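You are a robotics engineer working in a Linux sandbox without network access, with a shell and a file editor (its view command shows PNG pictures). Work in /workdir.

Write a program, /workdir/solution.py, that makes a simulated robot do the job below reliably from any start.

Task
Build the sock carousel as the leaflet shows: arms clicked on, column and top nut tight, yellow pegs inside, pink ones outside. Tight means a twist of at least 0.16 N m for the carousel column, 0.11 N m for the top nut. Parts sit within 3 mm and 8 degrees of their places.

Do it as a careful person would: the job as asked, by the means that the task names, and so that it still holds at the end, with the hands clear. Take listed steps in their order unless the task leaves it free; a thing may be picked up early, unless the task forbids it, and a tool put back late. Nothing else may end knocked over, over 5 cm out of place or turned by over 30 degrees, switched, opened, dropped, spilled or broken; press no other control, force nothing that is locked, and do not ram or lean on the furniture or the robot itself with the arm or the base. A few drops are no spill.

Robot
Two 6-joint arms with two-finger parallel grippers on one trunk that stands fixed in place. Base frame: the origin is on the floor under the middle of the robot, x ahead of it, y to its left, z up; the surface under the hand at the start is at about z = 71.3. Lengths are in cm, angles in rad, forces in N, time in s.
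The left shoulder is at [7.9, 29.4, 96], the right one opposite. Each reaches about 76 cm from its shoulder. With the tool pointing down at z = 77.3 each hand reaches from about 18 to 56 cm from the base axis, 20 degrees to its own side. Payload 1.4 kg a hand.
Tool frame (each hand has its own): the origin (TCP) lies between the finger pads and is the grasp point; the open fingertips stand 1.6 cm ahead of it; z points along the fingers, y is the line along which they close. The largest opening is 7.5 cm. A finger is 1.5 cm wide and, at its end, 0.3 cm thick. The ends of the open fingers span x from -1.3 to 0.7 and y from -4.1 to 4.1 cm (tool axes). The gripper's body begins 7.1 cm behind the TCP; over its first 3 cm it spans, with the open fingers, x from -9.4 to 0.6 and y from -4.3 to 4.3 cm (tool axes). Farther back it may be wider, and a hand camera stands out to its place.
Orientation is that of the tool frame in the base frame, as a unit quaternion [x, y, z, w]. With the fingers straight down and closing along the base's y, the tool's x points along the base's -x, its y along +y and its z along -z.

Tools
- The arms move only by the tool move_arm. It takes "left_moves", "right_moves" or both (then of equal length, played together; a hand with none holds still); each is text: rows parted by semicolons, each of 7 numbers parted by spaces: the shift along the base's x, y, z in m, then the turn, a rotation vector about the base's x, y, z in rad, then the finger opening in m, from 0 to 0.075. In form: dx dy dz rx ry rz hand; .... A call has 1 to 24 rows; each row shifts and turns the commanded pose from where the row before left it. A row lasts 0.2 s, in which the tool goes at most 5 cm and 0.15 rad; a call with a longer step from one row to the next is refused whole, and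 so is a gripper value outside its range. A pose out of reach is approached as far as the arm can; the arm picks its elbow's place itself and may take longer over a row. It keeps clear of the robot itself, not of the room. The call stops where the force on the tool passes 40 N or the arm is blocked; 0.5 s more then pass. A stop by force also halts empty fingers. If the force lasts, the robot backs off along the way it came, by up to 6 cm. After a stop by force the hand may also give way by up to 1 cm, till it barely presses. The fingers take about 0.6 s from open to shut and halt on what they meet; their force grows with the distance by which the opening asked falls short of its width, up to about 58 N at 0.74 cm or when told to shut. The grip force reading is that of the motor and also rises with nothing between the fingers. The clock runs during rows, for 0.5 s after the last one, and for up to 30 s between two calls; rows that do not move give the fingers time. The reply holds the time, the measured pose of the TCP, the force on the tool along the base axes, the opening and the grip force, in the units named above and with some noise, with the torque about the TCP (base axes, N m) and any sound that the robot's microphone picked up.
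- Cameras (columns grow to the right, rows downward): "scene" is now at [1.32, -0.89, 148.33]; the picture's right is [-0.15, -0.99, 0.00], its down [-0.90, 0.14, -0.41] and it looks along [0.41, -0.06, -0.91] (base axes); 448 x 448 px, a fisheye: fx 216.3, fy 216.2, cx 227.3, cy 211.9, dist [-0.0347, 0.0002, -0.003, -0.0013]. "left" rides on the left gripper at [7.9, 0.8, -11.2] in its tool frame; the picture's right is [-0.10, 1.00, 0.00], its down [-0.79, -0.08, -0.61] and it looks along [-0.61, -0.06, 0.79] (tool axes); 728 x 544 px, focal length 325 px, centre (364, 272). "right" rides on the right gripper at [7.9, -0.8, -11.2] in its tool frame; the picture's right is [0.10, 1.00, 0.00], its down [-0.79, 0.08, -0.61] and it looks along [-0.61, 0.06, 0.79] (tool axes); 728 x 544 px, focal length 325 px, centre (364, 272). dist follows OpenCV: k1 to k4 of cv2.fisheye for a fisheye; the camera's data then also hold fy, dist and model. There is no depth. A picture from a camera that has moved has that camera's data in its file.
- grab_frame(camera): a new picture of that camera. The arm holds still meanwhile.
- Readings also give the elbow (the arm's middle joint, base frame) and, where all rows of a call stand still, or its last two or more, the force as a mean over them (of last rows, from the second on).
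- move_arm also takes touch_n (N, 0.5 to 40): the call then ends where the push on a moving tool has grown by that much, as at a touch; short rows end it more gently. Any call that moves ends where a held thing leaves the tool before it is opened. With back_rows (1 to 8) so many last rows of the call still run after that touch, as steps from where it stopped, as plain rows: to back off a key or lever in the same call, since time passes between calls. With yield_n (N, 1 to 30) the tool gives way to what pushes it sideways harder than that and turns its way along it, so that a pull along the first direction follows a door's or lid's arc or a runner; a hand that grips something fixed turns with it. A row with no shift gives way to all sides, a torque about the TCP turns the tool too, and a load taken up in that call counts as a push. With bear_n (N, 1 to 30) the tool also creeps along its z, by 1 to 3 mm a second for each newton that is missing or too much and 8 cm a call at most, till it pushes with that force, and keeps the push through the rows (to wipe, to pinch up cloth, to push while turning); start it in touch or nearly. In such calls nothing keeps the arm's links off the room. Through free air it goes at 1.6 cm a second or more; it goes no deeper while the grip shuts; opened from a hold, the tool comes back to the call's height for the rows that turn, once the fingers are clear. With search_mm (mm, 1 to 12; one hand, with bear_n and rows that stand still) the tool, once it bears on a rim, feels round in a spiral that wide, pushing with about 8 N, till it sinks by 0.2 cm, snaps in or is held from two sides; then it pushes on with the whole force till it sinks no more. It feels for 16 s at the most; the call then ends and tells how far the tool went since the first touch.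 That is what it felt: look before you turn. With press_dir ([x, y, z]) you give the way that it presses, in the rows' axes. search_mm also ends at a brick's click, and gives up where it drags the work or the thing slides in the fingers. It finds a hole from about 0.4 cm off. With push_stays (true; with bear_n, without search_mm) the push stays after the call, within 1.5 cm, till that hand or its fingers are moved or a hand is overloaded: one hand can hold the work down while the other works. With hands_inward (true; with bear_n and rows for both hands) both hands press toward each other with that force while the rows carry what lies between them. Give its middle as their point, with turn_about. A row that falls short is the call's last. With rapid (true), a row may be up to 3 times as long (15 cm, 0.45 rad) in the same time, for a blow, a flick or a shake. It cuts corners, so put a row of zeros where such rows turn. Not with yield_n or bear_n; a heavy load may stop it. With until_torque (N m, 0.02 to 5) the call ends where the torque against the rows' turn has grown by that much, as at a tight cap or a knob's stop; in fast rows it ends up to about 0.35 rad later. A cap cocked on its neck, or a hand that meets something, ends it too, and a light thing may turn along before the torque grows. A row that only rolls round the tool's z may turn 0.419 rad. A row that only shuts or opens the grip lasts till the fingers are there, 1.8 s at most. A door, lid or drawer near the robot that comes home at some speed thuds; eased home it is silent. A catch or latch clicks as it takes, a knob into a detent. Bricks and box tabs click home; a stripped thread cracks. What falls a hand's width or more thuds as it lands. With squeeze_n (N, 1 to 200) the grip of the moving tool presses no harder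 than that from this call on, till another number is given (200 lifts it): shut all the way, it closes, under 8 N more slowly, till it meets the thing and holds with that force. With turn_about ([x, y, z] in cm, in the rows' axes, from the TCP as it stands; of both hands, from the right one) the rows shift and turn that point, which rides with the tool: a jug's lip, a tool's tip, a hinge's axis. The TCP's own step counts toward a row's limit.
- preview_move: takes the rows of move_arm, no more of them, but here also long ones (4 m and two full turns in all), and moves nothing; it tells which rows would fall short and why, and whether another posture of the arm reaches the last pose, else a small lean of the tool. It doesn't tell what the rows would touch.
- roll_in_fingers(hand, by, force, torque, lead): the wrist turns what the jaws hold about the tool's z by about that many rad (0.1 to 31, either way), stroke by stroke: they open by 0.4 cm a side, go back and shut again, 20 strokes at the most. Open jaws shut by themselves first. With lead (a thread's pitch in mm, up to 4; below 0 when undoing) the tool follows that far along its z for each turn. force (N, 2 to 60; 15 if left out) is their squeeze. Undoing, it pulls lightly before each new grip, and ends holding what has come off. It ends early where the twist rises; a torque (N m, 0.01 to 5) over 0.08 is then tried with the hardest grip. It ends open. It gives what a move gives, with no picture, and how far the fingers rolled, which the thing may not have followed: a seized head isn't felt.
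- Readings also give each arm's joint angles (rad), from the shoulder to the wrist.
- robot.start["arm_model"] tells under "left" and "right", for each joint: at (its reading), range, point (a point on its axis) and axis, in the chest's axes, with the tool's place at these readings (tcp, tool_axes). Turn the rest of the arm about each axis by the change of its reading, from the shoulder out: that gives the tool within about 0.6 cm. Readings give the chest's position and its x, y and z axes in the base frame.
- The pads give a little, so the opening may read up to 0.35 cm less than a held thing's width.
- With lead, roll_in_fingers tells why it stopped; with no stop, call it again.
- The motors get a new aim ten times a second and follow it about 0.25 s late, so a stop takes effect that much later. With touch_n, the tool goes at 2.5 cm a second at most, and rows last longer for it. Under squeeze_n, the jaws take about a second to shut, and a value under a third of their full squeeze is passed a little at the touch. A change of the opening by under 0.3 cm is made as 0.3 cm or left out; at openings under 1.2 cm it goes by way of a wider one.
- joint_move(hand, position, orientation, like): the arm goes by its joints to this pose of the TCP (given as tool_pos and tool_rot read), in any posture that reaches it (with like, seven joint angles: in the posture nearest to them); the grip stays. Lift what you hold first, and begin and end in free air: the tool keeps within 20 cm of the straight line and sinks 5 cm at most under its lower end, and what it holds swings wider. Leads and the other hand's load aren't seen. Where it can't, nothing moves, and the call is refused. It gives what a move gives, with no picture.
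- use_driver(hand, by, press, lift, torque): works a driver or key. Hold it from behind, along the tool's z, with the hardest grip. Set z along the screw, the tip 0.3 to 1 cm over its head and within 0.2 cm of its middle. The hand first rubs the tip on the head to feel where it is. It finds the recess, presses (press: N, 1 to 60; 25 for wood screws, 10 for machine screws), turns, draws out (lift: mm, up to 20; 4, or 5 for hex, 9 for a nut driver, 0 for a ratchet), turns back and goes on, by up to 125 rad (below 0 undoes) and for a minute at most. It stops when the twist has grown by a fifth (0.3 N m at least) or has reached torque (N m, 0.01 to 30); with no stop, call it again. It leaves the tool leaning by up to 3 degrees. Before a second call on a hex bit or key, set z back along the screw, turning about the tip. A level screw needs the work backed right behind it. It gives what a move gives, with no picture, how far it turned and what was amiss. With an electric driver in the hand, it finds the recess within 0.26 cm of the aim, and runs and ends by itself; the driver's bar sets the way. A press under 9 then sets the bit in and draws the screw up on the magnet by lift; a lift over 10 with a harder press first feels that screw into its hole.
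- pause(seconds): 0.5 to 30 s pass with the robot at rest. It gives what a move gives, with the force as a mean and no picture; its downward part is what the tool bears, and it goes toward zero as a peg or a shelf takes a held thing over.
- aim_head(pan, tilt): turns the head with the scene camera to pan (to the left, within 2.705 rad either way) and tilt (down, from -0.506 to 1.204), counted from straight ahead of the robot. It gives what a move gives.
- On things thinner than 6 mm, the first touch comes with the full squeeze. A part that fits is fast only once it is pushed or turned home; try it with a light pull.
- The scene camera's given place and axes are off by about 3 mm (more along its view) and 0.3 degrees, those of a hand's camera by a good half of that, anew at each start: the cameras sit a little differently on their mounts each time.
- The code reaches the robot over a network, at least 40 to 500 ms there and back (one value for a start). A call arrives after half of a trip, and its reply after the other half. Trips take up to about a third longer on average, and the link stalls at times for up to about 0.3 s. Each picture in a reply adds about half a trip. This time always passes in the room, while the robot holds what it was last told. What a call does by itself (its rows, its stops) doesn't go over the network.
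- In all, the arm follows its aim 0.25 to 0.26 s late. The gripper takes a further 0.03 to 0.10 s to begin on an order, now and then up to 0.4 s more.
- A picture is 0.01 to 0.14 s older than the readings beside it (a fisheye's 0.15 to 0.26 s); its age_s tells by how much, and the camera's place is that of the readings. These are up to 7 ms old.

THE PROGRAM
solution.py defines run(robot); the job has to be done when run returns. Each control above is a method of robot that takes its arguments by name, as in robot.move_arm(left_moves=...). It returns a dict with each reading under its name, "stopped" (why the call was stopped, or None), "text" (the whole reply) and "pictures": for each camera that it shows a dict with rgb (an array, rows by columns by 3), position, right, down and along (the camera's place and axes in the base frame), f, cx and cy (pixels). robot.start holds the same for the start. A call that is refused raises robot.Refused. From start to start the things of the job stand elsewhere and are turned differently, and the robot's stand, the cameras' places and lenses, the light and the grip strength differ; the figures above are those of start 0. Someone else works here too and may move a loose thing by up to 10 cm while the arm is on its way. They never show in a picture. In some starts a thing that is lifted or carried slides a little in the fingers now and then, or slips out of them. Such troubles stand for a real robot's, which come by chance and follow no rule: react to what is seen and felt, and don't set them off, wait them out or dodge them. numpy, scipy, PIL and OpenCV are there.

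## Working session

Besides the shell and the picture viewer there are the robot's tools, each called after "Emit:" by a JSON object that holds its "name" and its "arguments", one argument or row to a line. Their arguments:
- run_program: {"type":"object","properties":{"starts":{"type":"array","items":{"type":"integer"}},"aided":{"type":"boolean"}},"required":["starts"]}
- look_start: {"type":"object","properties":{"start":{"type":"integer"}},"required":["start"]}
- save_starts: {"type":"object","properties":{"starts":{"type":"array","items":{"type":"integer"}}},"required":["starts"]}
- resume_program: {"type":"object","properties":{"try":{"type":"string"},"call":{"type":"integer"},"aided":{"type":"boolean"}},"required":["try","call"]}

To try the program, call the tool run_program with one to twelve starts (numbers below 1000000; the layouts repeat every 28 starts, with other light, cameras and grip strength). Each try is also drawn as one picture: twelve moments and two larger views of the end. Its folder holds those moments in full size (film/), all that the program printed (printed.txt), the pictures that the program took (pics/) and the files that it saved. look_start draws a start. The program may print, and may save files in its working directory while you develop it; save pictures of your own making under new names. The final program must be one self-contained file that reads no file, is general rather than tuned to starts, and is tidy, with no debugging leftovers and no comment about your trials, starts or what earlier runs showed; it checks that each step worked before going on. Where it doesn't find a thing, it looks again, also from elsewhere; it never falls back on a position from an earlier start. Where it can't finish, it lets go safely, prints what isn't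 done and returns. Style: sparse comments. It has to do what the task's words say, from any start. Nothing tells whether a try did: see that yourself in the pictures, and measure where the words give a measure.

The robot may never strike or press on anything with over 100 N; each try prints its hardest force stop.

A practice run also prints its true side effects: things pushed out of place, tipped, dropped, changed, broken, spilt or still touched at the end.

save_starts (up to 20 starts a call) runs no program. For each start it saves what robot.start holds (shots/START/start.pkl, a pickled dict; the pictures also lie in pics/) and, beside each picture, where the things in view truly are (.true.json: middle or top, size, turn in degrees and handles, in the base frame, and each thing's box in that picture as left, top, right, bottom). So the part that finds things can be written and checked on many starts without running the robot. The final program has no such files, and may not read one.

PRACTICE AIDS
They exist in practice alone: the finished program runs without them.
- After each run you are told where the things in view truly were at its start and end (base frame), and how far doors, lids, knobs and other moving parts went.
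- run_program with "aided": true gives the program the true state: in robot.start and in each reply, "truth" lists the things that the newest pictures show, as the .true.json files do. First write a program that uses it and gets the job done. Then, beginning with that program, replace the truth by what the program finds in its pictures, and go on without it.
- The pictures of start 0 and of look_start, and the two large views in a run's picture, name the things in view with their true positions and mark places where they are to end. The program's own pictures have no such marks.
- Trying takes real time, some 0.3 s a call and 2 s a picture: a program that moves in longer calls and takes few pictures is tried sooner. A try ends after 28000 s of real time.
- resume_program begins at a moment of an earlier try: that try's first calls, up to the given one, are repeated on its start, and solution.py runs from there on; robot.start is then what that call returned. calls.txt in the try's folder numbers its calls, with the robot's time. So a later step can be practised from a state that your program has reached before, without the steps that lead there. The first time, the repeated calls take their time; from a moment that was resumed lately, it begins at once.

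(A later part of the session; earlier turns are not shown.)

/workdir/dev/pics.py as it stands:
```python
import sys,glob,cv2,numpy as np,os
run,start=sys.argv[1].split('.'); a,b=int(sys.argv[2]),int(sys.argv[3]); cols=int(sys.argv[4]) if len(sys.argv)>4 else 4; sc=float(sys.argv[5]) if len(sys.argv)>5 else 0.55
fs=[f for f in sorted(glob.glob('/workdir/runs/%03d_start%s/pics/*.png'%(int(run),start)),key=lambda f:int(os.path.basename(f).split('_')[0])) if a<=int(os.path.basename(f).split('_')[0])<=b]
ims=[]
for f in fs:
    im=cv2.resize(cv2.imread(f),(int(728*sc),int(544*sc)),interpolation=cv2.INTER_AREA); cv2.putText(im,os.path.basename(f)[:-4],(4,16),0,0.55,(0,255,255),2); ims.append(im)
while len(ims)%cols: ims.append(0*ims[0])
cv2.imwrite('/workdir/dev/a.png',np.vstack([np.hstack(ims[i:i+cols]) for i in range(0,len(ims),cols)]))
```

```bash
cd /workdir && wc -l dev/src/*.py && cat dev/src/e_space.py
```

```text
   107 dev/src/a_geom.py
   188 dev/src/b_shapes.py
   487 dev/src/c_vision.py
   323 dev/src/d_arm.py
   283 dev/src/e_space.py
   240 dev/src/f_hand.py
   397 dev/src/g_job.py
  1003 dev/src/h_build.py
  3028 total
# ---------------------------------------------------------------- free space

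def skin(solid, sides, spacing):
    """Points over the side faces of a lofted solid."""
    levels, points = solid.reshape(-1, sides, 3), []
    for low, high in zip(levels, levels[1:]):
        for outline in np.linspace(low, high, int(np.ceil(abs(high[0, 2] - low[0, 2]) / spacing)) + 1):
            for a, b in zip(outline, np.roll(outline, -1, 0)):
                points.append(np.linspace(a, b, int(np.ceil(length(b - a) / spacing)), endpoint=False))
    points = np.vstack(points)
    return points[np.unique(np.round(points / (0.4 * spacing)), axis=0, return_index=True)[1]]


def cloud(shape, spacing):
    return np.vstack([skin(solid, (solid[:, 2] == solid[0, 2]).sum(), spacing) for solid in shape.solids])


def box_points(low, high, spacing):
    ticks = [np.linspace(a, b, int(np.ceil((b - a) / spacing)) + 1) for a, b in zip(low, high)]
    points = np.stack(np.meshgrid(*ticks), -1).reshape(-1, 3)
    return points[((points == low) | (points == high)).any(1)]


FINGER_POINTS = {side: np.vstack([skin(solid, 4, spacing)
                                  for solid, spacing in zip(finger.solids, (0.6, 0.8, 1.1, 1.6))])
                 for side, finger in FINGERS.items()}
BODY_POINTS = np.vstack([box_points((-10.3, -5, -8.6), (0.6, 5, -5.9), 1.7),
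                         carry(pose([8.6, 0, -12], -0.66 * Y),
                               box_points((-1.25, -2.1, -1.25), (1.25, 2.1, 1.25), 1.4)),
                         np.linspace((-1, 0, -13), (7, 0, -12), 6),
                         *[ring(3.2, z, 8) - 4.4 * X for z in (-11, -14, -17)]])
MOTOR_POINTS = box_points((-10.5, -3.2, -4.5), (3.2, 3.2, 2.3), 3.5)
GUARDED_POINTS = np.vstack([(9.6, 0, -11.5), *(np.linspace((0.2, 3.9 * side, 1.3), (x, 6 * side, -6.3), 4)
                                               for side in (-1, 1) for x in (0.3, -8.9))])
SIGHT_LINES = np.linspace([(7.9, 0, -17), (7.9, 0, -13.6)], (1.5, 0, -2), 14).reshape(-1, 3)
BALL = 4 * np.array([X, -X, Y, -Y, -Z])
WIDE = 7.5
TRUNK = np.array([16.2, 43.5, 86.5])
CHEST = Shape().solid(oblong(15.6, 42, 0), oblong(15.6, 42, 85.3))
MARGINS = (0.1, 0.3, 0.6, 1.0, 2.0)


def hand_points(opening, *more):
    return np.vstack([points + side * opening / 2 * Y for side, points in FINGER_POINTS.items()] + [BODY_POINTS, *more])


def pad_points(opening):
    return np.vstack([points[points[:, 1] == 0][::2] + side * opening / 2 * Y
                      for side, points in FINGER_POINTS.items()])


def arm_points(links, points):
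    limbs = [carry(links[3], BALL)] + [point(links[2], share * FOREARM * Z)[..., None, :] + BALL
                                       for share in (0.4, 0.7)]
    return np.concatenate([carry(links[-1], points), carry(links[4], MOTOR_POINTS)] + limbs, -2)


class Heights:
    """The height of whatever stands on each spot, widened by each of MARGINS."""
    STEP, CORNER, SIZE = 0.2, np.array([-20.0, -95.0]), (600, 900)

    def __init__(self, ground, bodies=()):
        self.top = ground.copy()
        for shape, frame in bodies:
            for solid in shape.solids:
                points = carry(frame, solid)
                cells = (points[:, :2] - self.CORNER) / self.STEP
                low = np.floor(cells.min(0)).astype(int).clip(0, np.array(self.SIZE) - 1)
                patch = self.top[low[0]:int(cells[:, 0].max()) + 2, low[1]:int(cells[:, 1].max()) + 2]
                mask = np.zeros(patch.shape, np.uint8)
                if mask.size:
                    cv2.fillConvexPoly(mask, cv2.convexHull(np.int32((cells - low)[:, ::-1] * 16)), 1, cv2.LINE_8, 4)
                    patch[mask > 0] = np.maximum(patch[mask > 0], points[:, 2].max())
        self.layers = np.array([cv2.dilate(self.top, cv2.getStructuringElement(
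            cv2.MORPH_ELLIPSE, (2 * int(margin / self.STEP + 0.1) + 1,) * 2)) for margin in MARGINS])

    @classmethod
    def ground(cls, room, arms):
        spots = np.dstack(np.meshgrid(*map(np.arange, cls.SIZE), indexing='ij')) * cls.STEP + cls.CORNER
        table, sheet = ((spots - frame[:2, 3]) @ frame[:2, :2] for frame in (room.table, room.leaflet))
        top = np.where((table[..., 0] < room.low[0] - 8) | (table[..., 1] > room.high[1] + 2), TABLE + 5, TABLE)
        leaning = (sheet[..., 0] > -0.4) & (sheet[..., 1] > -LEAFLET_HALF - 0.5)
        slope = TABLE + np.minimum(0.7 + LEAFLET_TOP / LEAFLET_DEPTH * sheet[..., 0], 30)
        top[leaning] = np.maximum(top, slope)[leaning]
        top[(table[..., 0] > room.high[0] - 0.5) | (table[..., 1] < room.low[1] + 0.5)] = 250
        top[(np.abs(spots) < TRUNK[:2]).all(-1)] = TRUNK[2]
        for arm in arms:
            top[length(spots - arm.shoulder[:2, 3]) < 8.5] = 101.5
        top[length(spots) < 8.5] = 250
        return np.float32(top)

    def free(self, points):
        """For each of MARGINS, which of the points keep clear by it."""
        cells = np.round((points[..., :2] - self.CORNER) / self.STEP).astype(int).clip(0, np.array(self.SIZE) - 1)
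        index = cells[..., 0] * self.SIZE[1] + cells[..., 1]
        for margin, layer in zip(MARGINS, self.layers):
            top = layer.ravel()[index]
            yield margin, points[..., 2] > top + np.where(top > TABLE, margin, min(margin, 0.1))

    def clearance(self, points):
        """The largest of MARGINS by which a set of points keeps clear, or 0; over the last two axes."""
        return np.max([margin * free.all(-1) for margin, free in self.free(points)], 0)

    def crowding(self, points):
        return sum((~free).sum(-1) / margin for margin, free in self.free(points))

    def arm_clearance(self, arm, joints, points):
        """Like clearance, for a whole arm. The robot also refuses poses that meet its trunk by its own reckoning."""
        links, allowed = arm.links(np.nan_to_num(joints)), arm.leeway(joints) > 0
        if (links[-1][..., 0, 3] < 34).any():
            guarded = carry(arm.read_tool(np.nan_to_num(joints)), GUARDED_POINTS)
            allowed &= (np.abs(guarded) > TRUNK + [1, 1, 0.5]).any(-1).all(-1)
        return self.clearance(arm_points(links, points)) * allowed


# ---------------------------------------------------------------- ways to hold a part

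@dataclass
class Grips:
    """Tool poses in a part's frame, with the width held and the lean away from straight above."""
    frames: np.ndarray
    widths: np.ndarray
    leans: np.ndarray
    costs: np.ndarray

    def __getitem__(self, index):
        return Grips(self.frames[index], self.widths[index], self.leans[index], self.costs[index])

    def __add__(self, other):
        return Grips(*map(np.concatenate, zip(vars(self).values(), vars(other).values())))

    def leaning(self, least, most):
        return self[np.abs(np.degrees(self.leans) - (least + most) / 2) < (most - least) / 2 + 0.5]

    def openings(self, play):
        return np.minimum(self.widths + play * (self.widths > 0), WIDE)


def joined(grips):
    return reduce(Grips.__add__, grips)


def pinches(place, width, leans, floor=-9.0, pad=(-0.2, 0, 0.7), turn=0.0, cost=0.0):
    """Grips that put a spot of the pads on place; the fingertips stay above floor."""
    leans = np.radians(leans)
    frames = pose(place, turn * Z) @ about(Y, PI - leans) @ pose(-np.array(pad))
    frames[:, 2, 3] += np.maximum(0, floor - carry(frames, FINGERS[1].solids[0])[..., 2].min(1))
    return Grips(frames, np.full(len(leans), width), leans, cost + 0.5 * leans ** 2)


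def touches(leans, rolls):
    """Grips that put the lowest spot of the shut fingertips on the origin."""
    leans, rolls = np.radians(list(product(leans, rolls))).T
    frames = about(Y, PI - leans) @ about(Z, rolls)
    tips = carry(frames, oblong(0.57, 0.3, 1.6, -0.13))
    share = np.exp(-20 * tips[..., 2:])
    frames[:, :3, 3] = -(share * tips).sum(1) / share.sum(1)
    return Grips(frames, 0 * leans, leans, 0.5 * leans ** 2)


def lying_pinches(leans, turn, z=4.65, widths=(1.98, 1.38), cost=0.0):
    """Fingertip grips on a peg that lies on either of its sides; with no turn they point toward its tip."""
    grips = []
    for (rest, _, _), width in zip(PEG_RESTS[1:], widths):
        frame = shifted(lying_at(PEGS['pink'], rest, 0, np.zeros(3)), -TABLE * Z)
        place, facing = point(frame, z * Z) * (X + Y), heading(-frame[:3, 2]) + turn
        grips.append(pinches(place, width, leans, 0.2, TIPS, facing, cost))
        grips[-1].frames = inverse(frame) @ grips[-1].frames
    return joined(grips)


def edge_pinches(tilt):
    """Fingertip grips on the upper edge of an arm that is tilted so about its length."""
    grips = joined(pinches((x, 0, 0.55), ARM_TOP, [0, 20, 40], pad=TIPS, turn=turn)
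                   for x in (-2, 2) for turn in (0, PI))
    return replace(grips, frames=pose(ARM_TOP / 2 * Z, -tilt * X) @ grips.frames)


def variants(kind, frame):
    """The poses that are the same to a gripper."""
    return frame @ about(Z, yaws(1 if kind is ARM else 2 if kind in PEGS.values() else 36, 2 * PI))


FLAT_LEANS = [-30, -15, 0, 10, 20, 30, 40, 46, 52, 57]
PEG_LEANS = [-30, -15, 0, 10, 20, 30, 40, 50, 60]
SIDE_LEANS = [side * lean for side in (-1, 1) for lean in (30, 40, 50, 60, 68, 75, 90, 102, 115, 130)]
CROSS_LEANS = [side * lean for side in (-1, 1) for lean in (50, 70, 90, 110, 130)]
TIPS = (-0.1, 0, 1.2)
PEG_GRIPS = (pinches((0, 0, 4.8), 1.38, PEG_LEANS, PEG_NECK + 0.35)
             + pinches((0, 0, 4.8), 1.98, PEG_LEANS, PEG_NECK + 0.35, turn=PI / 2, cost=2.5))
PEG_GRIPS.costs += np.minimum(4 * (PEG_GRIPS.leans - 0.25) ** 2, 2.5) + 3 * (PEG_GRIPS.leans < 0)
COLUMN_GRIPS = (pinches((0, 0, 7.0), 2.85, [0], pad=(0, 0, 0.8))
                + pinches((0, 0, 5.5), 2.85, SIDE_LEANS, pad=(-0.4, 0, 0.6)))
HUB_GRIPS, NUT_GRIPS = pinches((0, 0, 0.5), 5.8, FLAT_LEANS, 0.2), pinches((0, 0, 1.0), 2.85, FLAT_LEANS, 0.5)
ARM_GRIPS = pinches((PIN_HOLE + 0.2, 0, 0.5), 1.8, FLAT_LEANS, 0.2)
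REVERSE_GRIPS = pinches((PIN_HOLE + 0.8, 0, 0.5), 1.8, FLAT_LEANS, 0.2, turn=PI, cost=0.9)
RAISING = lying_pinches([-32, -27], PI) + lying_pinches([42, 47, 52, 57], 0, cost=5)
# grips for fitting a part: the camera sees both the part and its slot
GRIPS = {COLUMN: COLUMN_GRIPS.leaning(0, 90), HUB: HUB_GRIPS.leaning(0, 57), NUT: NUT_GRIPS.leaning(0, 57),
         ARM: ARM_GRIPS.leaning(-15, 52) + REVERSE_GRIPS.leaning(0, 52),
         **dict.fromkeys(PEGS.values(), PEG_GRIPS.leaning(-15, 60) + lying_pinches([-32, -27], PI, cost=3))}
# grips for moving a part about on the table
CARRIES = {COLUMN: COLUMN_GRIPS + joined(pinches(z * Z, 2.85, CROSS_LEANS, pad=TIPS, cost=0.7)
                                         for z in (2.2, 4.5, 6.8)),
           HUB: HUB_GRIPS + pinches((-0.45, 0, 0.7), 5.75, FLAT_LEANS[-4:], 0.2, TIPS, cost=0.7),
           NUT: NUT_GRIPS + pinches((-0.3, 0, 1.5), 2.75, FLAT_LEANS[-6:] + [62], 0.5, TIPS, cost=0.7),
           ARM: (ARM_GRIPS + REVERSE_GRIPS
                 + joined(pinches((x, 0, 0.5), 1.8, FLAT_LEANS[1::2], 0.2, turn=turn)
                          for x in (-1.5, 1, 3.8) for turn in (0, PI))
                 + joined(pinches((4.3 * side, 0, 0.6), 1.8, FLAT_LEANS[-4:], 0.2, TIPS, PI * (side > 0), 0.7)
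                          for side in (-1, 1))),
           **dict.fromkeys(PEGS.values(), RAISING + lying_pinches([0, 25], 0) + lying_pinches([0, 25, 47, 57], PI)
                           + lying_pinches([0, 20, 35, 47, 57], PI / 2, PEG_TOP / 2, (PEG_TOP, PEG_TOP), 3))}
END_GRIPS = joined(pinches((x, 0, 0.5), 1.8, FLAT_LEANS, 0.2, turn=turn) for x in (-4.1, 4.1) for turn in (0, PI))
EDGE_GRIPS = edge_pinches(-PI / 2) + edge_pinches(PI / 2)
PEG_CARRIES = sum((pinches((0, 0, 4.95), width, [59, 63, 66], PEG_NECK, TIPS, turn, 1 + turn / 2)
                   for width, turn in ((1.38, 0), (1.98, PI / 2))), replace(PEG_GRIPS, costs=0.3 * PEG_GRIPS.costs))
# how a standing peg comes to rest between the pads: its turn and its width there
PEG_HOLDS = [(0, 1.38), (PI / 2, 1.98), (1, 2.3), (-1, 2.3)]
TOUCHES = touches([0], [0]) + touches([15, 30, 40, 46, 52], [0, -60, 60])
LONG_TOUCHES = TOUCHES + touches([46, 52, 57], [-90, 90])
FLAT_TOUCHES = LONG_TOUCHES + touches([65, 72, 79], [-90, -60, 60, 90])
STRADDLES = pinches((2, 0, 0.2), 2.4, [-15, 0, 15, 30, 45]) + pinches((2, 0, 0.2), 2.4, [-15, 0, 15, 30, 45], turn=PI)


@dataclass
class Handle:
    """Where and how the shut fingertips drag a part, by how much, and the share of their way that it follows.
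    hooks: they push it from behind, at most so far off its middle. band: the spots' heights over that middle."""
    spots: np.ndarray
    grips: Grips
    spans: tuple
    share: float = 1.0
    push: float = 2.5
    hooks: float = 0.0
    cost: float = 3.0
    upright: bool = True
    band: tuple = (0, 9)


BESIDE_ARM = np.array([(0, 2.4, 0.55), (0, -2.4, 0.55), (6.4, 0, 0.55), (-6.4, 0, 0.55)])
BESIDE_PEG = np.vstack([ring(1.3, 3, 4), -0.7 * Z, (PEG_TOP + 0.7) * Z])
PEG_HANDLES = [Handle(np.array([PEG_TOP * Z]), FLAT_TOUCHES, (6,), push=1.5, cost=15),
               Handle(BESIDE_PEG, FLAT_TOUCHES, (3, 5), 0.8, 1, 0.9, 5, False, (-0.4, 0.4)),
               Handle(ring(0.5, 3, 4), FLAT_TOUCHES, (3,), 0.6, 1.5, cost=8, upright=False, band=(0.2, 9))]
HANDLES = {HUB: [Handle(np.array([HUB_TOP * Z]), TOUCHES, (3, 6, 9, 12)),
                 Handle(ring(0.9, HUB_TOP + 0.3, 6), LONG_TOUCHES, (3,), 0.6)],
           NUT: [Handle(ring(2.0, NUT_TOP - 0.4, 12), LONG_TOUCHES, (3, 6), push=0.8, hooks=1),
                 Handle(ring(0.7, NUT_TOP, 8), LONG_TOUCHES, (3,), 0.4)],
           ARM: [Handle(BESIDE_ARM, LONG_TOUCHES, (4, 7, 10), push=0.8, hooks=1),
                 Handle(np.outer(list(PEG_HOLES.values()), X) + ARM_TOP * Z, TOUCHES, (3, 6), cost=6)],
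           COLUMN: [Handle(ring(1.6, COLUMN_TOP / 2, 36), LONG_TOUCHES, (3,), 0.9, 0.4, 0.3, 15, False, (0.65, 0.9))],
           **dict.fromkeys(PEGS.values(), PEG_HANDLES)}


@dataclass
class Move:
    """Carrying a part with one grip from source to target; index is its slot, unless it is only set down again."""
    cost: float
    part: Part
    hand: 'Hand'
    grip: Grips
    source: np.ndarray
    target: np.ndarray
    index: int = None
    spin: float = 0.0
    handle: Handle = None

    @property
    def way(self):
        return self.handle.share * (self.target - self.source)[:3, 3]

    def settled(self, width):
        """This move, after the pads have turned a standing peg so that it shows this width."""
        planned, askew = heading(self.grip.frames[0, :3, 1]) - PI / 2, gap(self.source, self.part.frame)[5]
        misfits = [abs(across - 0.08 - width) + 0.05 * abs(wrap(turn - planned - askew, PI))
                   for turn, across in PEG_HOLDS]
        turn, width = PEG_HOLDS[np.argmin(misfits)]
        back = about(Z, wrap(planned - turn, PI))
        grip = replace(self.grip, frames=inverse(back) @ self.grip.frames, widths=np.array([width]))
        return replace(self, grip=grip, source=self.source @ back, target=self.target @ back)
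```

```bash
cd /workdir && cat dev/src/g_job.py
```

```text
# ---------------------------------------------------------------- the job

def tool_pose(at, facing, tilt=0.0, roll=0.0):
    """Fingers down, leaning their tips by tilt toward the heading facing, and rolled about themselves."""
    return pose(at) @ about(Z, facing) @ about(Y, PI - tilt) @ about(Z, roll)


PARKED = np.array([-1.2, -0.15, 1.8, 1.49, 0, 0])


class Workplace:
    def __init__(self, robot):
        self.robot, self.random = robot, np.random.default_rng(1)
        self.hands = [Hand(robot, name) for name in ('left', 'right')]
        self.carousel, self.tight, self.doubt = None, set(), 0
        self.tumbled, self.upturned, self.unseen = False, None, []
        for hand in self.hands:
            hand.anchor()
            hand.swing(np.r_[hand.aim[0], PARKED[1:]], self.parking(hand))
        robot.aim_head(pan=-0.15, tilt=0.95)
        self.room = Room(self.overview())
        self.ground = Heights.ground(self.room, self.hands)
        self.map = Map(self.room, self.hands)

    def overview(self):
        plan = plan_view(self.robot.grab_frame(camera='scene')['pictures']['scene'])
        plan.view = View(None, None, None, plan.camera)
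        return plan

    def follow_foot(self):
        """Finds the foot again if the head sees bare table where it stood; tells whether it has been moved."""
        plan, frame = self.overview(), self.carousel.frame
        if plan.masks['table'][grow(plan.draw(FOOT.shape, frame), -5)].mean() > 0.12:
            self.carousel.frame = snap(plan, FOOT, frame, 13)
        return length((self.carousel.frame - frame)[:3, 3]) > 1.5

    def loose(self, kind):
        return kind.count - (self.carousel.count(kind) if self.carousel else 0)

    @staticmethod
    def parking(hand):
        return PARKED * [hand.side, 1, 1, 1, 1, 1]

    def heights(self, *without, spin=0.0):
        def bulk(part):
            unsteady = part.kind in PEGS.values() and part.upright and part.frame[2, 3] < TABLE + 0.3
            return BERTH if unsteady else part.kind.shape
        bodies = [(bulk(part), part.frame) for part in self.map.parts if part not in without]
        return Heights(self.ground, bodies + (self.carousel.bodies(spin) if self.carousel else []))

    @staticmethod
    def route(hand, goal, points, heights, margin):
        """Stops on a free way to goal: straight if it can be, else over higher or drawn-in postures."""
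        def clear(a, b):
            path = hand.paced(a, b, 1.5)
            need = np.full(len(path), margin)
            need[:4], need[-4:] = min(margin, ends.get(id(a), margin)), min(margin, ends.get(id(b), margin))
            return (heights.arm_clearance(hand, path, points) >= np.maximum(need, MARGINS[0])).all()

        def above(joints):
            lifted = [hand.joints_for(shifted(hand.tool(joints), rise * Z)) for rise in (4, 9, 15)]
            raised = [joints - [0, bend, 0, 0, 0, 0] for bend in (0.15, 0.35)]
            drawn = [np.r_[joints[0], lift, 1.55, 1.3, 0, joints[5]] for lift in (0.1, -0.3)]
            stops = lifted + raised + drawn
            return [joints] + [stop for stop in stops if hand.leeway(stop) > 0.02 and clear(joints, stop)]
        start = hand.joints.copy()
        ends = {id(joints): float(heights.arm_clearance(hand, joints[None], points)[0]) for joints in (start, goal)}
        if clear(start, goal):
            return [goal]
        pairs = [(a, b) for b in above(goal) for a in above(start)]
        for a, b in sorted(pairs, key=lambda ab: length(ab[0] - start) + length(ab[0] - ab[1]) + length(ab[1] - goal)):
            if clear(a, b):
                return [stop for stop in (a, b) if stop is not start and stop is not goal] + [goal]
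        return None

    @staticmethod
    def draw_clear(hand, points, heights):
        """Takes an arm that has no room, or a load from under the carousel's arms, out into the open."""
        steps = np.arange(1, 13)[:, None]
        ways = np.vstack([outward(yaws(16, 2 * PI)), 0 * Z])[:, None] * steps + np.minimum(steps, 2) * Z
        joints = hand.joints_for(shifted(hand.here, ways))
        costs = 1 + heights.crowding(arm_points(hand.links(np.nan_to_num(joints)), points))
        costs = np.where(hand.leeway(joints) > -0.02, costs, np.inf).cumsum(1)
        costs[heights.arm_clearance(hand, joints, points) < 0.6] = np.inf
        way, step = np.unravel_index(costs.argmin(), costs.shape)
        if np.isfinite(costs[way, step]):
            hand.follow(joints[way, :step + 1])

    def park(self, hands):
        for hand in hands:
            if np.abs(hand.aim - self.parking(hand)).max() > 0.15:
                self.go(hand, self.parking(hand))
            hand.anchored = False

    def travel(self, hand, goal, opening=None):
        self.park([other for other in self.hands if other is not hand])
        self.go(hand, goal, opening)

    def go(self, hand, goal, opening=None):
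        if not hand.anchored:
            hand.anchor()
        hand.leads, heights, points = hand.usual_leads, self.heights(), hand.points()
        if opening is not None:
            points = hand_points(min(opening, WIDE))
            swept = np.vstack([hand_points(width) for width in np.linspace(hand.width, min(opening, WIDE), 6)])
            for _ in range(3):
                if heights.clearance(carry(hand.here, swept)) < 0.6:
                    hand.lift(2.5)
        if not heights.arm_clearance(hand, hand.joints[None], points)[0]:
            self.draw_clear(hand, points, heights)
        if hand.leeway(goal) < -0.02:
            raise Trouble('the %s arm does not reach so far' % hand.name)
        routes = (self.route(hand, goal, points, heights, margin) for margin in (2.0, 1.0, 0.6))
        stops = next(filter(None, routes), None)
        if not stops:
            raise NoWay('no free way for the %s arm' % hand.name)
        if not hand.swing(*stops, opening=opening):
            raise Trouble('the %s arm was stopped: %s' % (hand.name, hand.reply['stopped']))

    def take_in(self, picture, slack):
        scene = picture.covered(self.carousel.pieces() if self.carousel else [], 0.2)
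        blocks = detect(scene, self.room, slack, [BLOCK])
        known = [block for block in blocks if block.score > 0.7] or self.map.sure(BLOCK) * (slack < 1)
        behind = scene.covered([(BLOCK.shape, block.frame) for block in known], 0)
        kinds = [kind for kind in KINDS[:-1] if self.loose(kind)]
        strays = [kind for kind in kinds if slack < 1
                  and sum(part.merit > 0.75 and not part.perched for part in self.map.of(kind)) < self.loose(kind)]
        self.map.absorb(scene, detect(behind, self.room, slack, kinds, strays, self.tumbled) + blocks, slack)
        self.map.adjust()
        self.map.prune(self.loose)
        return scene

    def scan(self, hand):
        known = sum(view.arm is hand and len(view.notes) > 1 for view in self.map.views)
        return self.take_in(hand.look(), 1.0 if known < 2 else 0.6 if known < 5 else 0.25)

    def look_from(self, hand, joints):
        try:
            self.travel(hand, joints)
        except NoWay:
            return
        self.scan(hand)

    def viewpoints(self, hand, spots, weights, size):
        """Free postures that look toward these spots, and which of the spots each one shows."""
        rng = self.random
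        aims = rng.choice(spots, size, p=weights / weights.sum()) + rng.normal(size=(size, 3)) * [4, 4, 0]
        tools = (tool_pose(aims, heading(aims - hand.shoulder[:3, 3]), rng.uniform(-0.15, 0.95, size))
                 @ about(X, rng.normal(0, 0.25, size)) @ about(Z, rng.uniform(-1.7, 1.7, size))
                 @ pose(np.outer(rng.uniform(11, 20, size), -Z)))
        joints = hand.joints_for(tools)
        joints = joints[(hand.leeway(joints) > 0.06) & (tools[:, 2, 3] > TABLE + 10)]
        joints = joints[self.heights().arm_clearance(hand, joints + [0, 0.06, 0, 0, 0, 0], hand_points(WIDE)) >= 2]
        local = carry(inverse(hand.camera(joints, 0.0, hand.errors)), spots)
        across, down = (local[..., k] / np.maximum(local[..., 2], 0.1) for k in (0, 1))
        return joints, (np.abs(across) < 0.9) & (down > -0.7) & (down < -0.05) & (local[..., 2] < 33)

    def survey(self, hand, count):
        """Looks at the table from varied postures, chosen to show many parts and to tell the arm's errors apart."""
        looks = np.array([part.looks for part in self.map.parts], float)
        joints, shows = self.viewpoints(hand, np.array([part.middle for part in self.map.parts]), 1 + 0 * looks, 1500)
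        trials = hand.errors + np.vstack([np.zeros(len(ERROR_SPREAD)), np.diag(ERROR_SPREAD) * 1e-3])
        cameras = hand.camera(joints[:, None], 0.0, trials)
        slopes = gap(cameras[:, 1:], cameras[:, :1]) * 1e3 * [1, 1, 1, 25, 25, 25] / 0.15
        slopes *= (np.minimum(shows.sum(1), 4)[:, None, None] / 4) ** 2
        known, chosen = np.eye(len(ERROR_SPREAD)), []
        for _ in range(count):
            gain = np.linalg.slogdet(np.eye(6) + np.swapaxes(slopes, 1, 2) @ np.linalg.inv(known) @ slopes)[1]
            best = np.argmax(gain + shows @ (1.5 / (1 + looks) ** 2))
            known, looks = known + slopes[best] @ slopes[best].T, looks + shows[best]
            chosen.append(best)
        for step in range(count):
            best = min(chosen, key=lambda k: -shows[k].sum() if step < 2 else length(joints[k] - hand.aim))
            chosen.remove(best)
            self.look_from(hand, joints[best])

    def search(self, kind, count, looks):
        """Looks round the table until so many parts of this kind are known, first where the head sees their colour."""
        if len(self.map.sure(kind)) >= count:
            return True
        self.park(self.hands)
        plan = self.take_in(self.overview(), 0.3)
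        plan = plan.covered([(other.shape, part.frame) for other in KINDS for part in self.map.sure(other)], 0.7)
        spots = box_points((10, -85, TABLE + 1), (85, 45, TABLE + 1), 2.5)
        spots = spots[self.room.holds(spots, 0.5)]
        colour = plan.masks[kind.colour] & plan.free & ~plan.draw(LEAFLET, self.room.leaflet)
        weights = 0.004 + cv2.blur(np.float32(colour), (17, 17))[plan.index(spots)]
        for hand in self.hands:
            weights += 0.03 * np.exp(-(length((spots - hand.last_held)[:, :2]) / 12) ** 2)
        for part in self.map.of(kind):
            if part not in self.map.sure(kind):
                weights += 0.3 * np.exp(-(length((spots - part.middle)[:, :2]) / 3) ** 2)
        for _ in range(looks):
            options = [(hand, *view) for hand in self.hands
                       for view in zip(*self.viewpoints(hand, spots, weights, 300))]
            hand, joints, shows = max(options, key=lambda option: option[2] @ weights)
            self.look_from(hand, joints)
            weights[shows] *= 0.35
            trace('search', kind.name, len(self.map.sure(kind)), count)
            if len(self.map.sure(kind)) >= count:
                return True
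        return False

    @staticmethod
    def access(hand, frames, grips, heights, picking, rise=4.0):
        """For each grip, the cost of the best of these part poses (inf if none can be served), and that pose."""
        tools = (frames[:, None] @ grips.frames).reshape(-1, 4, 4)
        ways = -6 * tools[:, :3, 2] if picking else np.tile(rise * Z, (len(tools), 1))
        joints = hand.joints_for(shifted(tools[:, None], ways[:, None] * np.array([[0], [0.25], [0.6], [1]])))
        leeway = hand.leeway(joints).min(1).reshape(len(frames), -1)
        joints = joints.reshape(*leeway.shape, 4, 6)
        guess = 0.04 / np.maximum(leeway, 1e-3) + 0.1 * (joints[..., 0, 4:] ** 2).sum(-1)
        guess += 0.1 / (joints[..., 2].min(-1) - 0.3) ** 2
        for failure in hand.failures:
            guess += 6 * np.exp(-(length(joints[..., 0, :] - failure) / 0.3) ** 2)
        guess[leeway < 0.015] = np.inf
        if picking or not grips.widths.any():
            guess += 2.5 * (heights.clearance(carry(tools, SIGHT_LINES)) == 0).reshape(guess.shape)
        costs = np.full(len(grips.widths), np.inf)
        chosen = np.zeros(len(costs), int)
        for k, opening in enumerate(grips.openings(1.8 if picking else 1.1)):
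            points = hand_points(opening, pad_points(grips.widths[k]))
            order = np.argsort(guess[:, k])[:np.isfinite(guess[:, k]).sum()]
            order = order[heights.clearance(carry(tools.reshape(*leeway.shape, 4, 4)[order, k], points)) > 0]
            for batch in np.array_split(order, len(order) // 6 + 1):
                if len(batch) and guess[batch[0], k] + 0.15 < costs[k]:
                    room = heights.arm_clearance(hand, joints[batch, k], points).min(1)
                    total = np.where(room > 0, guess[batch, k] + 0.3 / (room + 0.05), np.inf)
                    if total.min() < costs[k]:
                        costs[k], chosen[k] = total.min(), batch[total.argmin()]
        return costs, frames[chosen]

    def free_spots(self, heights, radius):
        """Places on the table with room round them, those in easy reach of both arms first."""
        room = cv2.distanceTransform(np.uint8(heights.top <= TABLE), cv2.DIST_L2, 5)[::5, ::5] * heights.STEP
        spots = np.c_[np.argwhere(room > -1) * 5 * heights.STEP + heights.CORNER, np.full(room.size, TABLE)]
        reach = np.array([length((spots - hand.shoulder[:3, 3])[:, :2]) for hand in self.hands])
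        score = np.minimum(room.ravel(), radius + 4) - 0.2 * np.abs(reach.min(0) - 36) - 0.1 * reach.max(0)
        score -= 0.5 * np.maximum(0, 28 - spots[:, 0])
        score[(room.ravel() < radius + 0.5) | (reach.min(0) > 56) | ~self.room.holds(spots, radius + 1.5)] = -np.inf
        chosen = []
        while np.isfinite(score.max()) and len(chosen) < 14:
            chosen.append(spots[score.argmax()])
            score[length(spots - chosen[-1]) < 5] = -np.inf
        return chosen

    def stages(self, kind, source, heights):
        """Poses in which a part from source can be set down on the way: standing, or lying as it does."""
        here = point(source, kind.shape.middle)
        rests = [rest for rest, _, _ in kind.rests if rest[2, 2] > 0.9 or abs(rest[2, :3] @ source[2, :3]) > 0.7]
        spots = self.free_spots(heights, 2.5) + [here] * bool(self.room.holds(here, 3))
        shape = cloud(kind.shape, 0.8)
        for spot in spots:
            for rest in rests:
                upright = rest[2, 2] > 0.9
                turns = yaws(1 if upright and kind in (COLUMN, HUB, NUT) else 12, 2 * PI)
                for yaw in turns[:6 if upright and kind.fold == 2 else 12]:
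                    frame = lying_at(kind, rest, yaw, spot)
                    points = carry(frame, shape)
                    if heights.clearance(points + 0.2 * Z) >= 1 and self.room.holds(points, 1.5).all():
                        yield frame

    def pick_costs(self, hand, part, grips, heights):
        """Like access; a peg or a lying column may also be gripped askew, since the pads turn it true."""
        sources = variants(part.kind, part.frame)
        levels = np.round(point(grips.frames, 0.9 * Z)[:, 2]) * (not part.upright)
        costs, chosen = self.access(hand, sources, grips, heights, True)
        fees = (1.3, 3.5, 7, 9)[:4 if grips is PEG_CARRIES else 2]
        fees = fees if part.kind in PEGS.values() else (5, 7) * (part.kind is COLUMN and not part.upright)
        for (turn, fee), level in product(zip((0.3, 0.5, 0.65, 0.8), fees), set(levels[grips.widths < 5])):
            if (costs + grips.costs).min() > fee + 1:
                rows, pivot = np.flatnonzero((levels == level) & (grips.widths < 5)), point(part.frame, level * Z)
                frames = np.vstack([pose(pivot, side * turn * Z) @ pose(-pivot) @ sources for side in (-1, 1)])
                askew, turned = self.access(hand, frames, grips[rows], heights, True)
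                better = askew + fee < costs[rows]
                costs[rows[better]], chosen[rows[better]] = askew[better] + fee, turned[better]
        return costs, chosen

    def direct(self, part, ends, heights):
        """The moves that take a part straight to one of the ends, which are moves without a source."""
        for hand in self.hands:
            own = [end for end in ends if end.hand is hand]
            if own:
                grips = joined(end.grip for end in own)
                for end, cost, source in zip(own, *self.pick_costs(hand, part, grips, heights)):
                    if np.isfinite(cost):
                        yield replace(end, cost=end.cost + cost, part=part, source=source)

    def holds_on(self, part, heights):
        """For each hand, the best grips that it can take on a part where it lies, with their costs and sources."""
        grips = (PEG_CARRIES if part.kind in PEGS.values() and part.upright
                 else EDGE_GRIPS if part.kind.on_edge(part.frame) else CARRIES[part.kind])
        for hand in self.hands:
            costs, sources = self.pick_costs(hand, part, grips, heights)
            order = np.argsort(costs + grips.costs)[:min(10, np.isfinite(costs).sum())]
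            if len(order):
                yield hand, grips[order], (costs + grips.costs)[order], sources[order]

    def grip_cost(self, part, heights):
        return min((costs[0] for _, _, costs, _ in self.holds_on(part, heights)), default=FAR)

    def detours(self, part, onward):
        """Moves that set a part down elsewhere; onward gives the cost of going on from a pose."""
        kind, heights = part.kind, self.heights(part)
        holds = list(self.holds_on(part, heights))
        stages = list(self.stages(kind, part.frame, heights)) if holds else []
        moves, fee = [], DETOUR - 0.3 + 3 * (kind in PEGS.values())
        for index in self.random.permutation(len(stages))[:150]:
            options = []
            for hand, grips, costs, sources in holds:
                down, targets = self.access(hand, variants(kind, stages[index]), grips, heights, False)
                k = np.argmin(costs + 2 * down)
                options.append(Move(fee + costs[k] + 2 * down[k], part, hand, grips[[k]], sources[k], targets[k]))
            move = min(options, key=lambda option: option.cost)
            if np.isfinite(move.cost):
                moves.append(replace(move, cost=move.cost + onward(move.target)))
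            if sum(move.cost < FAR for move in moves) >= 10:
                break
        return moves

    def remoteness(self, place):
        return abs(min(length((place - hand.shoulder[:3, 3])[:2]) for hand in self.hands) - 42)

    def drags(self, part, heights):
        """Moves that slide a part over the table with the shut fingertips; a peg is laid down by that."""
        if part.kind not in HANDLES or part.perched:
            return
        body, points = carry(part.frame, cloud(part.kind.shape, 0.8)) + 0.2 * Z, hand_points(0)
        ways = outward(yaws(16, 2 * PI) + heading(part.frame[:3, 0]))[:, None] * np.arange(1, 13)[:, None]
        swept = body + ways[:, :, None]
        free = (heights.clearance(swept) >= np.minimum(0.1 * np.arange(1, 13), 0.6)) & self.room.holds(swept, 0).all(-1)
        free[:, 0] = True
        for hand, handle in product(self.hands, HANDLES[part.kind]):
            grips, spots = handle.grips, carry(part.frame, handle.spots)
            within = np.digitize(spots[:, 2] - part.middle[2], handle.band) == 1
            for spot in spots[within & (handle.upright == part.upright)]:
                inward = (part.middle - spot) * (X + Y)
                behind, beside = ways[:, 0] @ unit(inward), length(np.cross(ways[:, 0], inward))
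                rows = np.flatnonzero(free[:, 2] & ((behind > 0) & (beside < handle.hooks) | (not handle.hooks)))
                if not len(rows) or length((spot - hand.shoulder[:3, 3])[:2]) > 79:
                    continue
                costs, sources = self.access(hand, pose(spot) @ about(Z, yaws(24, 2 * PI)), grips, heights, False)
                for k in np.argsort(costs + grips.costs)[:min(2, np.isfinite(costs).sum())]:
                    joints = hand.joints_for(shifted(sources[k] @ grips.frames[k], ways[rows] - 0.4 * handle.hooks * Z))
                    room = np.minimum.accumulate(heights.arm_clearance(hand, joints, points) * free[rows], 1)
                    for row, step in np.argwhere(room > 0):
                        if step + 1 in handle.spans:
                            cost = handle.cost + costs[k] + grips.costs[k] + 0.3 / (room[row, step] + 0.05)
                            cost += (1 - handle.share) * (3 - behind[rows[row]] + self.random.random())
                            target = shifted(sources[k], ways[rows[row], step])
                            yield Move(cost, part, hand, grips[[k]], sources[k], target, handle=handle)

    def shifts(self, part, onward):
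        """The most promising drags, with the cost of going on; toward the edge of reach only as a last resort."""
        best = {}
        for move in sorted(self.drags(part, self.heights(part)), key=lambda option: -option.cost):
            best[tuple(np.round(move.way, 1))] = move
        moves = sorted(best.values(), key=lambda move: move.cost + 0.3 * self.remoteness(part.middle + move.way))
        for move in moves[:24]:
            cost = move.cost + onward(shifted(part.frame, move.way))
            recedes = self.remoteness(part.middle + move.way) > max(self.remoteness(part.middle), 18)
            if cost < FAR or not recedes:
                yield replace(move, cost=cost + FAR * recedes)

    def outlook(self, part):
        """A function that tells how hard the part is to grip in a pose, once all is gone but the finished carousel."""
        blocks = [(BLOCK.shape, block.frame) for block in self.map.of(BLOCK)]
        heights = Heights(self.ground, [(ENVELOPE, self.carousel.frame)] + blocks)
        return lambda frame: self.grip_cost(replace(part, frame=frame), heights)

    def clearings(self, part):
        """Moves that take a neighbour out of the way of a part that no hand can get at."""
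        def effort(*gone):
            heights = self.heights(part, *gone)
            gains = ((move, self.remoteness(part.middle) - self.remoteness(part.middle + move.way))
                     for move in self.drags(part, heights))
            return min([costs[0] for _, _, costs, _ in self.holds_on(part, heights)]
                       or [FAR + move.cost - gain for move, gain in gains if gain > 1] or [np.inf])
        blockers = [other for other in self.map.parts if other is not part and other.kind in GRIPS
                    and length(other.middle - part.middle) < 24]
        least = effort(*blockers)
        trace('clearings', least, effort())
        if effort() <= least + 3:
            return []
        for other in sorted(blockers, key=lambda other: -length(other.middle - part.middle)):
            if effort(*(rest for rest in blockers if rest is not other)) <= least + 3:
                blockers.remove(other)
        moves = []
        for other in blockers:
            outlook = self.outlook(other)
            moves += self.detours(other, lambda frame: outlook(frame) + max(0, 22 - length(frame[:3, 3] - part.middle)))
        return moves


DETOUR, SPIN, FAR = 2.0, 1.2, 30.0
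BERTH = Shape().solid(*rounded_box((1.4, 1.1, 1.0), 0.6, PEG_TOP - 0.65))
ENVELOPE = Shape().solid(ring(11.3, 0), ring(11.3, 15))
```

```bash
cd /workdir && awk -F'[][]' '$2>=395 && $2<=470' runs/081_start103/trace.txt | cut -c1-230 | head -150
```

```text
[395] set down [([42.5, 4.4, 76.7], -150.0, 2, 74.0)]
[399] clearings 33.90 33.74
[399] move nut 64.61 right [0.91] [0.41] [0.] None [73.48 -2.49 74.99]
[401] confirm nut 0.71 84.49 0.99 1.00 [ 0.67  0.18 -0.3   0.    0.    0.02] [ 0.04 -0.02 -0.04]
[405] drag from [-0.09  0.09  0.58 -0.   -0.    0.  ] [-8.9 -3.5  3.6] [([73.6, -2.2, 75.0], -66.0, 0, 74.0)]
[406] drag to [-0.72 -2.25  0.39  0.01 -0.02  0.01] [ 8.2  3.8 -1.4] [-1.01 -2.82  0.  ]
[408] dragged [([73.6, -2.3, 75.0], -66.0, 0, 74.0)]
[408] TROUBLE the nut does not follow the fingertips 
[411] clearings 32.98 33.93
[411] move nut 64.93 right [0.91] [0.41] [0.] None [73.63 -2.51 74.99]
[413] confirm nut 0.86 84.02 0.99 1.00 [ 0.21  0.65  0.02 -0.    0.   -0.01] [-0.02  0.01  0.01]
[417] drag from [-0.36 -0.14  0.11 -0.01  0.02 -0.  ] [-0.3  0.7 -0.1] [([73.7, -2.3, 75.0], -66.0, 0, 74.0)]
[418] drag to [-1.01 -5.82 -1.63 -0.01  0.04  0.01] [ 9.5  4.  -1.9] [-0.17 -6.    0.  ]
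[420] dragged [([74.1, -2.6, 75.0], -64.0, 0, 74.0)]
[420] TROUBLE the nut does not follow the fingertips 
[423] clearings 34.52 34.99
[423] move nut 66.50 right [0.99] [0.49] [0.] None [74.31 -2.84 75.  ]
[425] confirm nut 0.78 86.00 1.00 1.00 [-0.31 -0.07 -0.13 -0.    0.   -0.09] [-0.  0.  0.]
[429] drag from [-0.43 -0.17 -0.96 -0.01  0.02  0.  ] [-8.  -3.2  2.6] [([74.1, -2.6, 75.0], -64.0, 0, 74.0)]
[430] drag to [-1.61  5.72 -1.11 -0.02  0.02  0.  ] [-8.6 -3.5  2.8] [-1.07  5.9   0.  ]
[432] dragged [([74.7, -0.3, 75.0], -69.0, 0, 74.0)]
[439] search nut 1 1
[439] clearings 33.82 35.85
[439] move nut 68.78 right [0.99] [0.49] [0.] None [74.86 -0.43 75.  ]
[441] confirm nut 0.76 83.47 1.00 1.00 [ 0.14  0.15 -0.04 -0.   -0.    0.09] [ 0.    0.02 -0.02]
[445] drag from [-0.38 -0.08 -0.73 -0.01  0.02 -0.  ] [-7.9 -3.1  3.1] [([74.7, -0.3, 75.0], -69.0, 0, 74.0)]
[446] drag to [-2.4   1.75 -1.31 -0.01  0.02 -0.  ] [ 8.   2.6 -3. ] [-2.09  2.15  0.  ]
[448] dragged [([74.6, 0.8, 75.0], -77.0, 0, 74.0)]
[448] clearings 33.31 38.73
[448] move yellow peg 8.21 left [0.87] [0.58] [1.38] None [65.85  2.85 76.68]
[454] confirm yellow peg 0.84 57.73 0.94 1.00 [-0.17  0.15  0.02 -0.    0.    0.  ] [-0.01 -0.    0.  ]
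[454] opening 2.30
[458] confirm yellow peg 0.87 72.71 0.91 1.00 [-0.13 -0.11 -0.07  0.    0.    0.  ] [ 0.19  0.   -0.07]
[459] pick miss [ 0.01  0.05 -0.15  0.    0.01 -0.  ]
[464]    held 0.77 61.02 [3.9  0.08 4.29]
[467]    land 0.29 0.39 [ 0.2 -0.2  2. ]
[468]    land -0.01 0.03 [ 0.2 -1.4  1.9]
[469]    land -0.31 0.01 [-3.1  1.9  3. ]
[470] set down [([33.2, -1.4, 76.7], 120.0, 0, 74.0)]
```

```bash
cd /workdir && ls runs/081_start103 runs/081_start103/film | head -40; python3 dev/pics.py 81.103 399 432 4 0.55
```

```text
runs/081_start103:
calls.txt
film
film.png
log.pkl.00
log.pkl.01
log.pkl.02
ov_0121.jpg
ov_0127.jpg
ov_0131.jpg
ov_0133.jpg
ov_0142.jpg
ov_0144.jpg
ov_0179.jpg
ov_0219.jpg
ov_0222.jpg
ov_0225.jpg
ov_0227.jpg
ov_0242.jpg
ov_0252.jpg
ov_0254.jpg
ov_0258.jpg
ov_0263.jpg
ov_0265.jpg
ov_0270.jpg
ov_0274.jpg
ov_0284.jpg
ov_0286.jpg
ov_0290.jpg
ov_0292.jpg
ov_0294.jpg
ov_0299.jpg
ov_0303.jpg
ov_0305.jpg
ov_0309.jpg
ov_0313.jpg
ov_0323.jpg
ov_0325.jpg
ov_0329.jpg
ov_0331.jpg
```

```bash
cd /workdir && awk -F'[][]' '$2>=318 && $2<=380' runs/081_start104/trace.txt | cut -c1-230 | head -70
```

```text
   [318] met 0.82/112 0.93/430 dz -0.03 spun [-0.01  0.04  0.03] [ 0.   1.9 12.6] [(103.0, 2)] SKEW seen -0.3 true -1 ERR arm lean 0 along -0.04 prior -0.05 lat 0.04
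[318] skew [0.35 0.   0.35 0.02]
[318] seated [-0.8 -1.2  1.4] [([33.5, 18.0, 86.4], -78.0, 2, 85.8)]
   [322] met 0.86/57 0.95/425 dz -0.03 spun [ 0.01  0.02 -0.05] [-0.1 -0.  12.7] [(103.0, 0)] 
[322] inspect arm 3 0.04 met 0.99 122.00 colour 0.95 0.95
[322] unseen 0
[322] clearings 31.72 33.42
[322] move arm 64.01 right [0.99] [0.49] [0.] None [72.87 -1.78 74.5 ]
[327] confirm arm 0.99 132.00 1.00 0.65 [ 0.1  -0.17 -0.   -0.    0.   -0.  ] [-0.01 -0.    0.01]
[330] drag from [-0.28 -0.21 -0.76 -0.01  0.02 -0.  ] [-9.4 -1.7  3.4] [([72.1, -1.7, 74.5], -66.0, 0, 74.0)]
[331] drag to [-1.29  2.42 -0.73 -0.01  0.   -0.03] [ 7.2 -0.7 -0.5] [-1.6   3.67  0.  ]
[333] dragged [([71.7, -0.1, 74.5], -67.0, 0, 74.0)]
[333] clearings 32.12 inf
[333] move yellow peg 8.61 left [0.87] [0.58] [1.38] None [66.61  7.31 76.65]
[339] confirm yellow peg 0.78 56.89 0.85 1.00 [-0.1   0.17  0.01 -0.    0.   -0.  ] [-0.03  0.01  0.02]
[339] opening 1.90
[342] confirm yellow peg 0.83 69.59 0.83 1.00 [-0.01 -0.13 -0.03  0.    0.    0.  ] [ 0.09 -0.02 -0.03]
[343] pick miss [-0.1   0.12 -0.21 -0.    0.01  0.  ]
[348]    held 0.80 66.02 [4.05 0.05 4.24]
[351]    land 0.39 0.31 [ 0.5 -0.5  1.7]
[352]    land 0.09 0.20 [0.6 0.1 3.4]
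[353] set down [([32.6, -0.4, 76.7], 121.0, 2, 74.0)]
[357] clearings 32.12 32.53
[357] move arm 63.24 right [0.99] [0.49] [0.] None [72.28  0.08 74.5 ]
[362] confirm arm 0.99 134.00 1.00 0.72 [ 0.25 -0.36 -0.04 -0.    0.   -0.01] [-0.01  0.    0.01]
[365] drag from [-0.35 -0.07 -0.67 -0.01  0.02  0.  ] [-8.8 -1.1  4.1] [([71.7, -0.1, 74.5], -67.0, 0, 74.0)]
[366] drag to [-1.29  2.84 -0.64 -0.02  0.   -0.03] [ 8.1  0.6 -2. ] [-1.56  3.68  0.  ]
[368] dragged [([71.2, 2.0, 74.5], -68.0, 0, 74.0)]
[368] clearings inf inf
[368] TROUBLE no hand can take hold of the arm 
[376] search arm 1 1
[376] clearings inf inf
[376] TROUBLE no hand can take hold of the arm 
```

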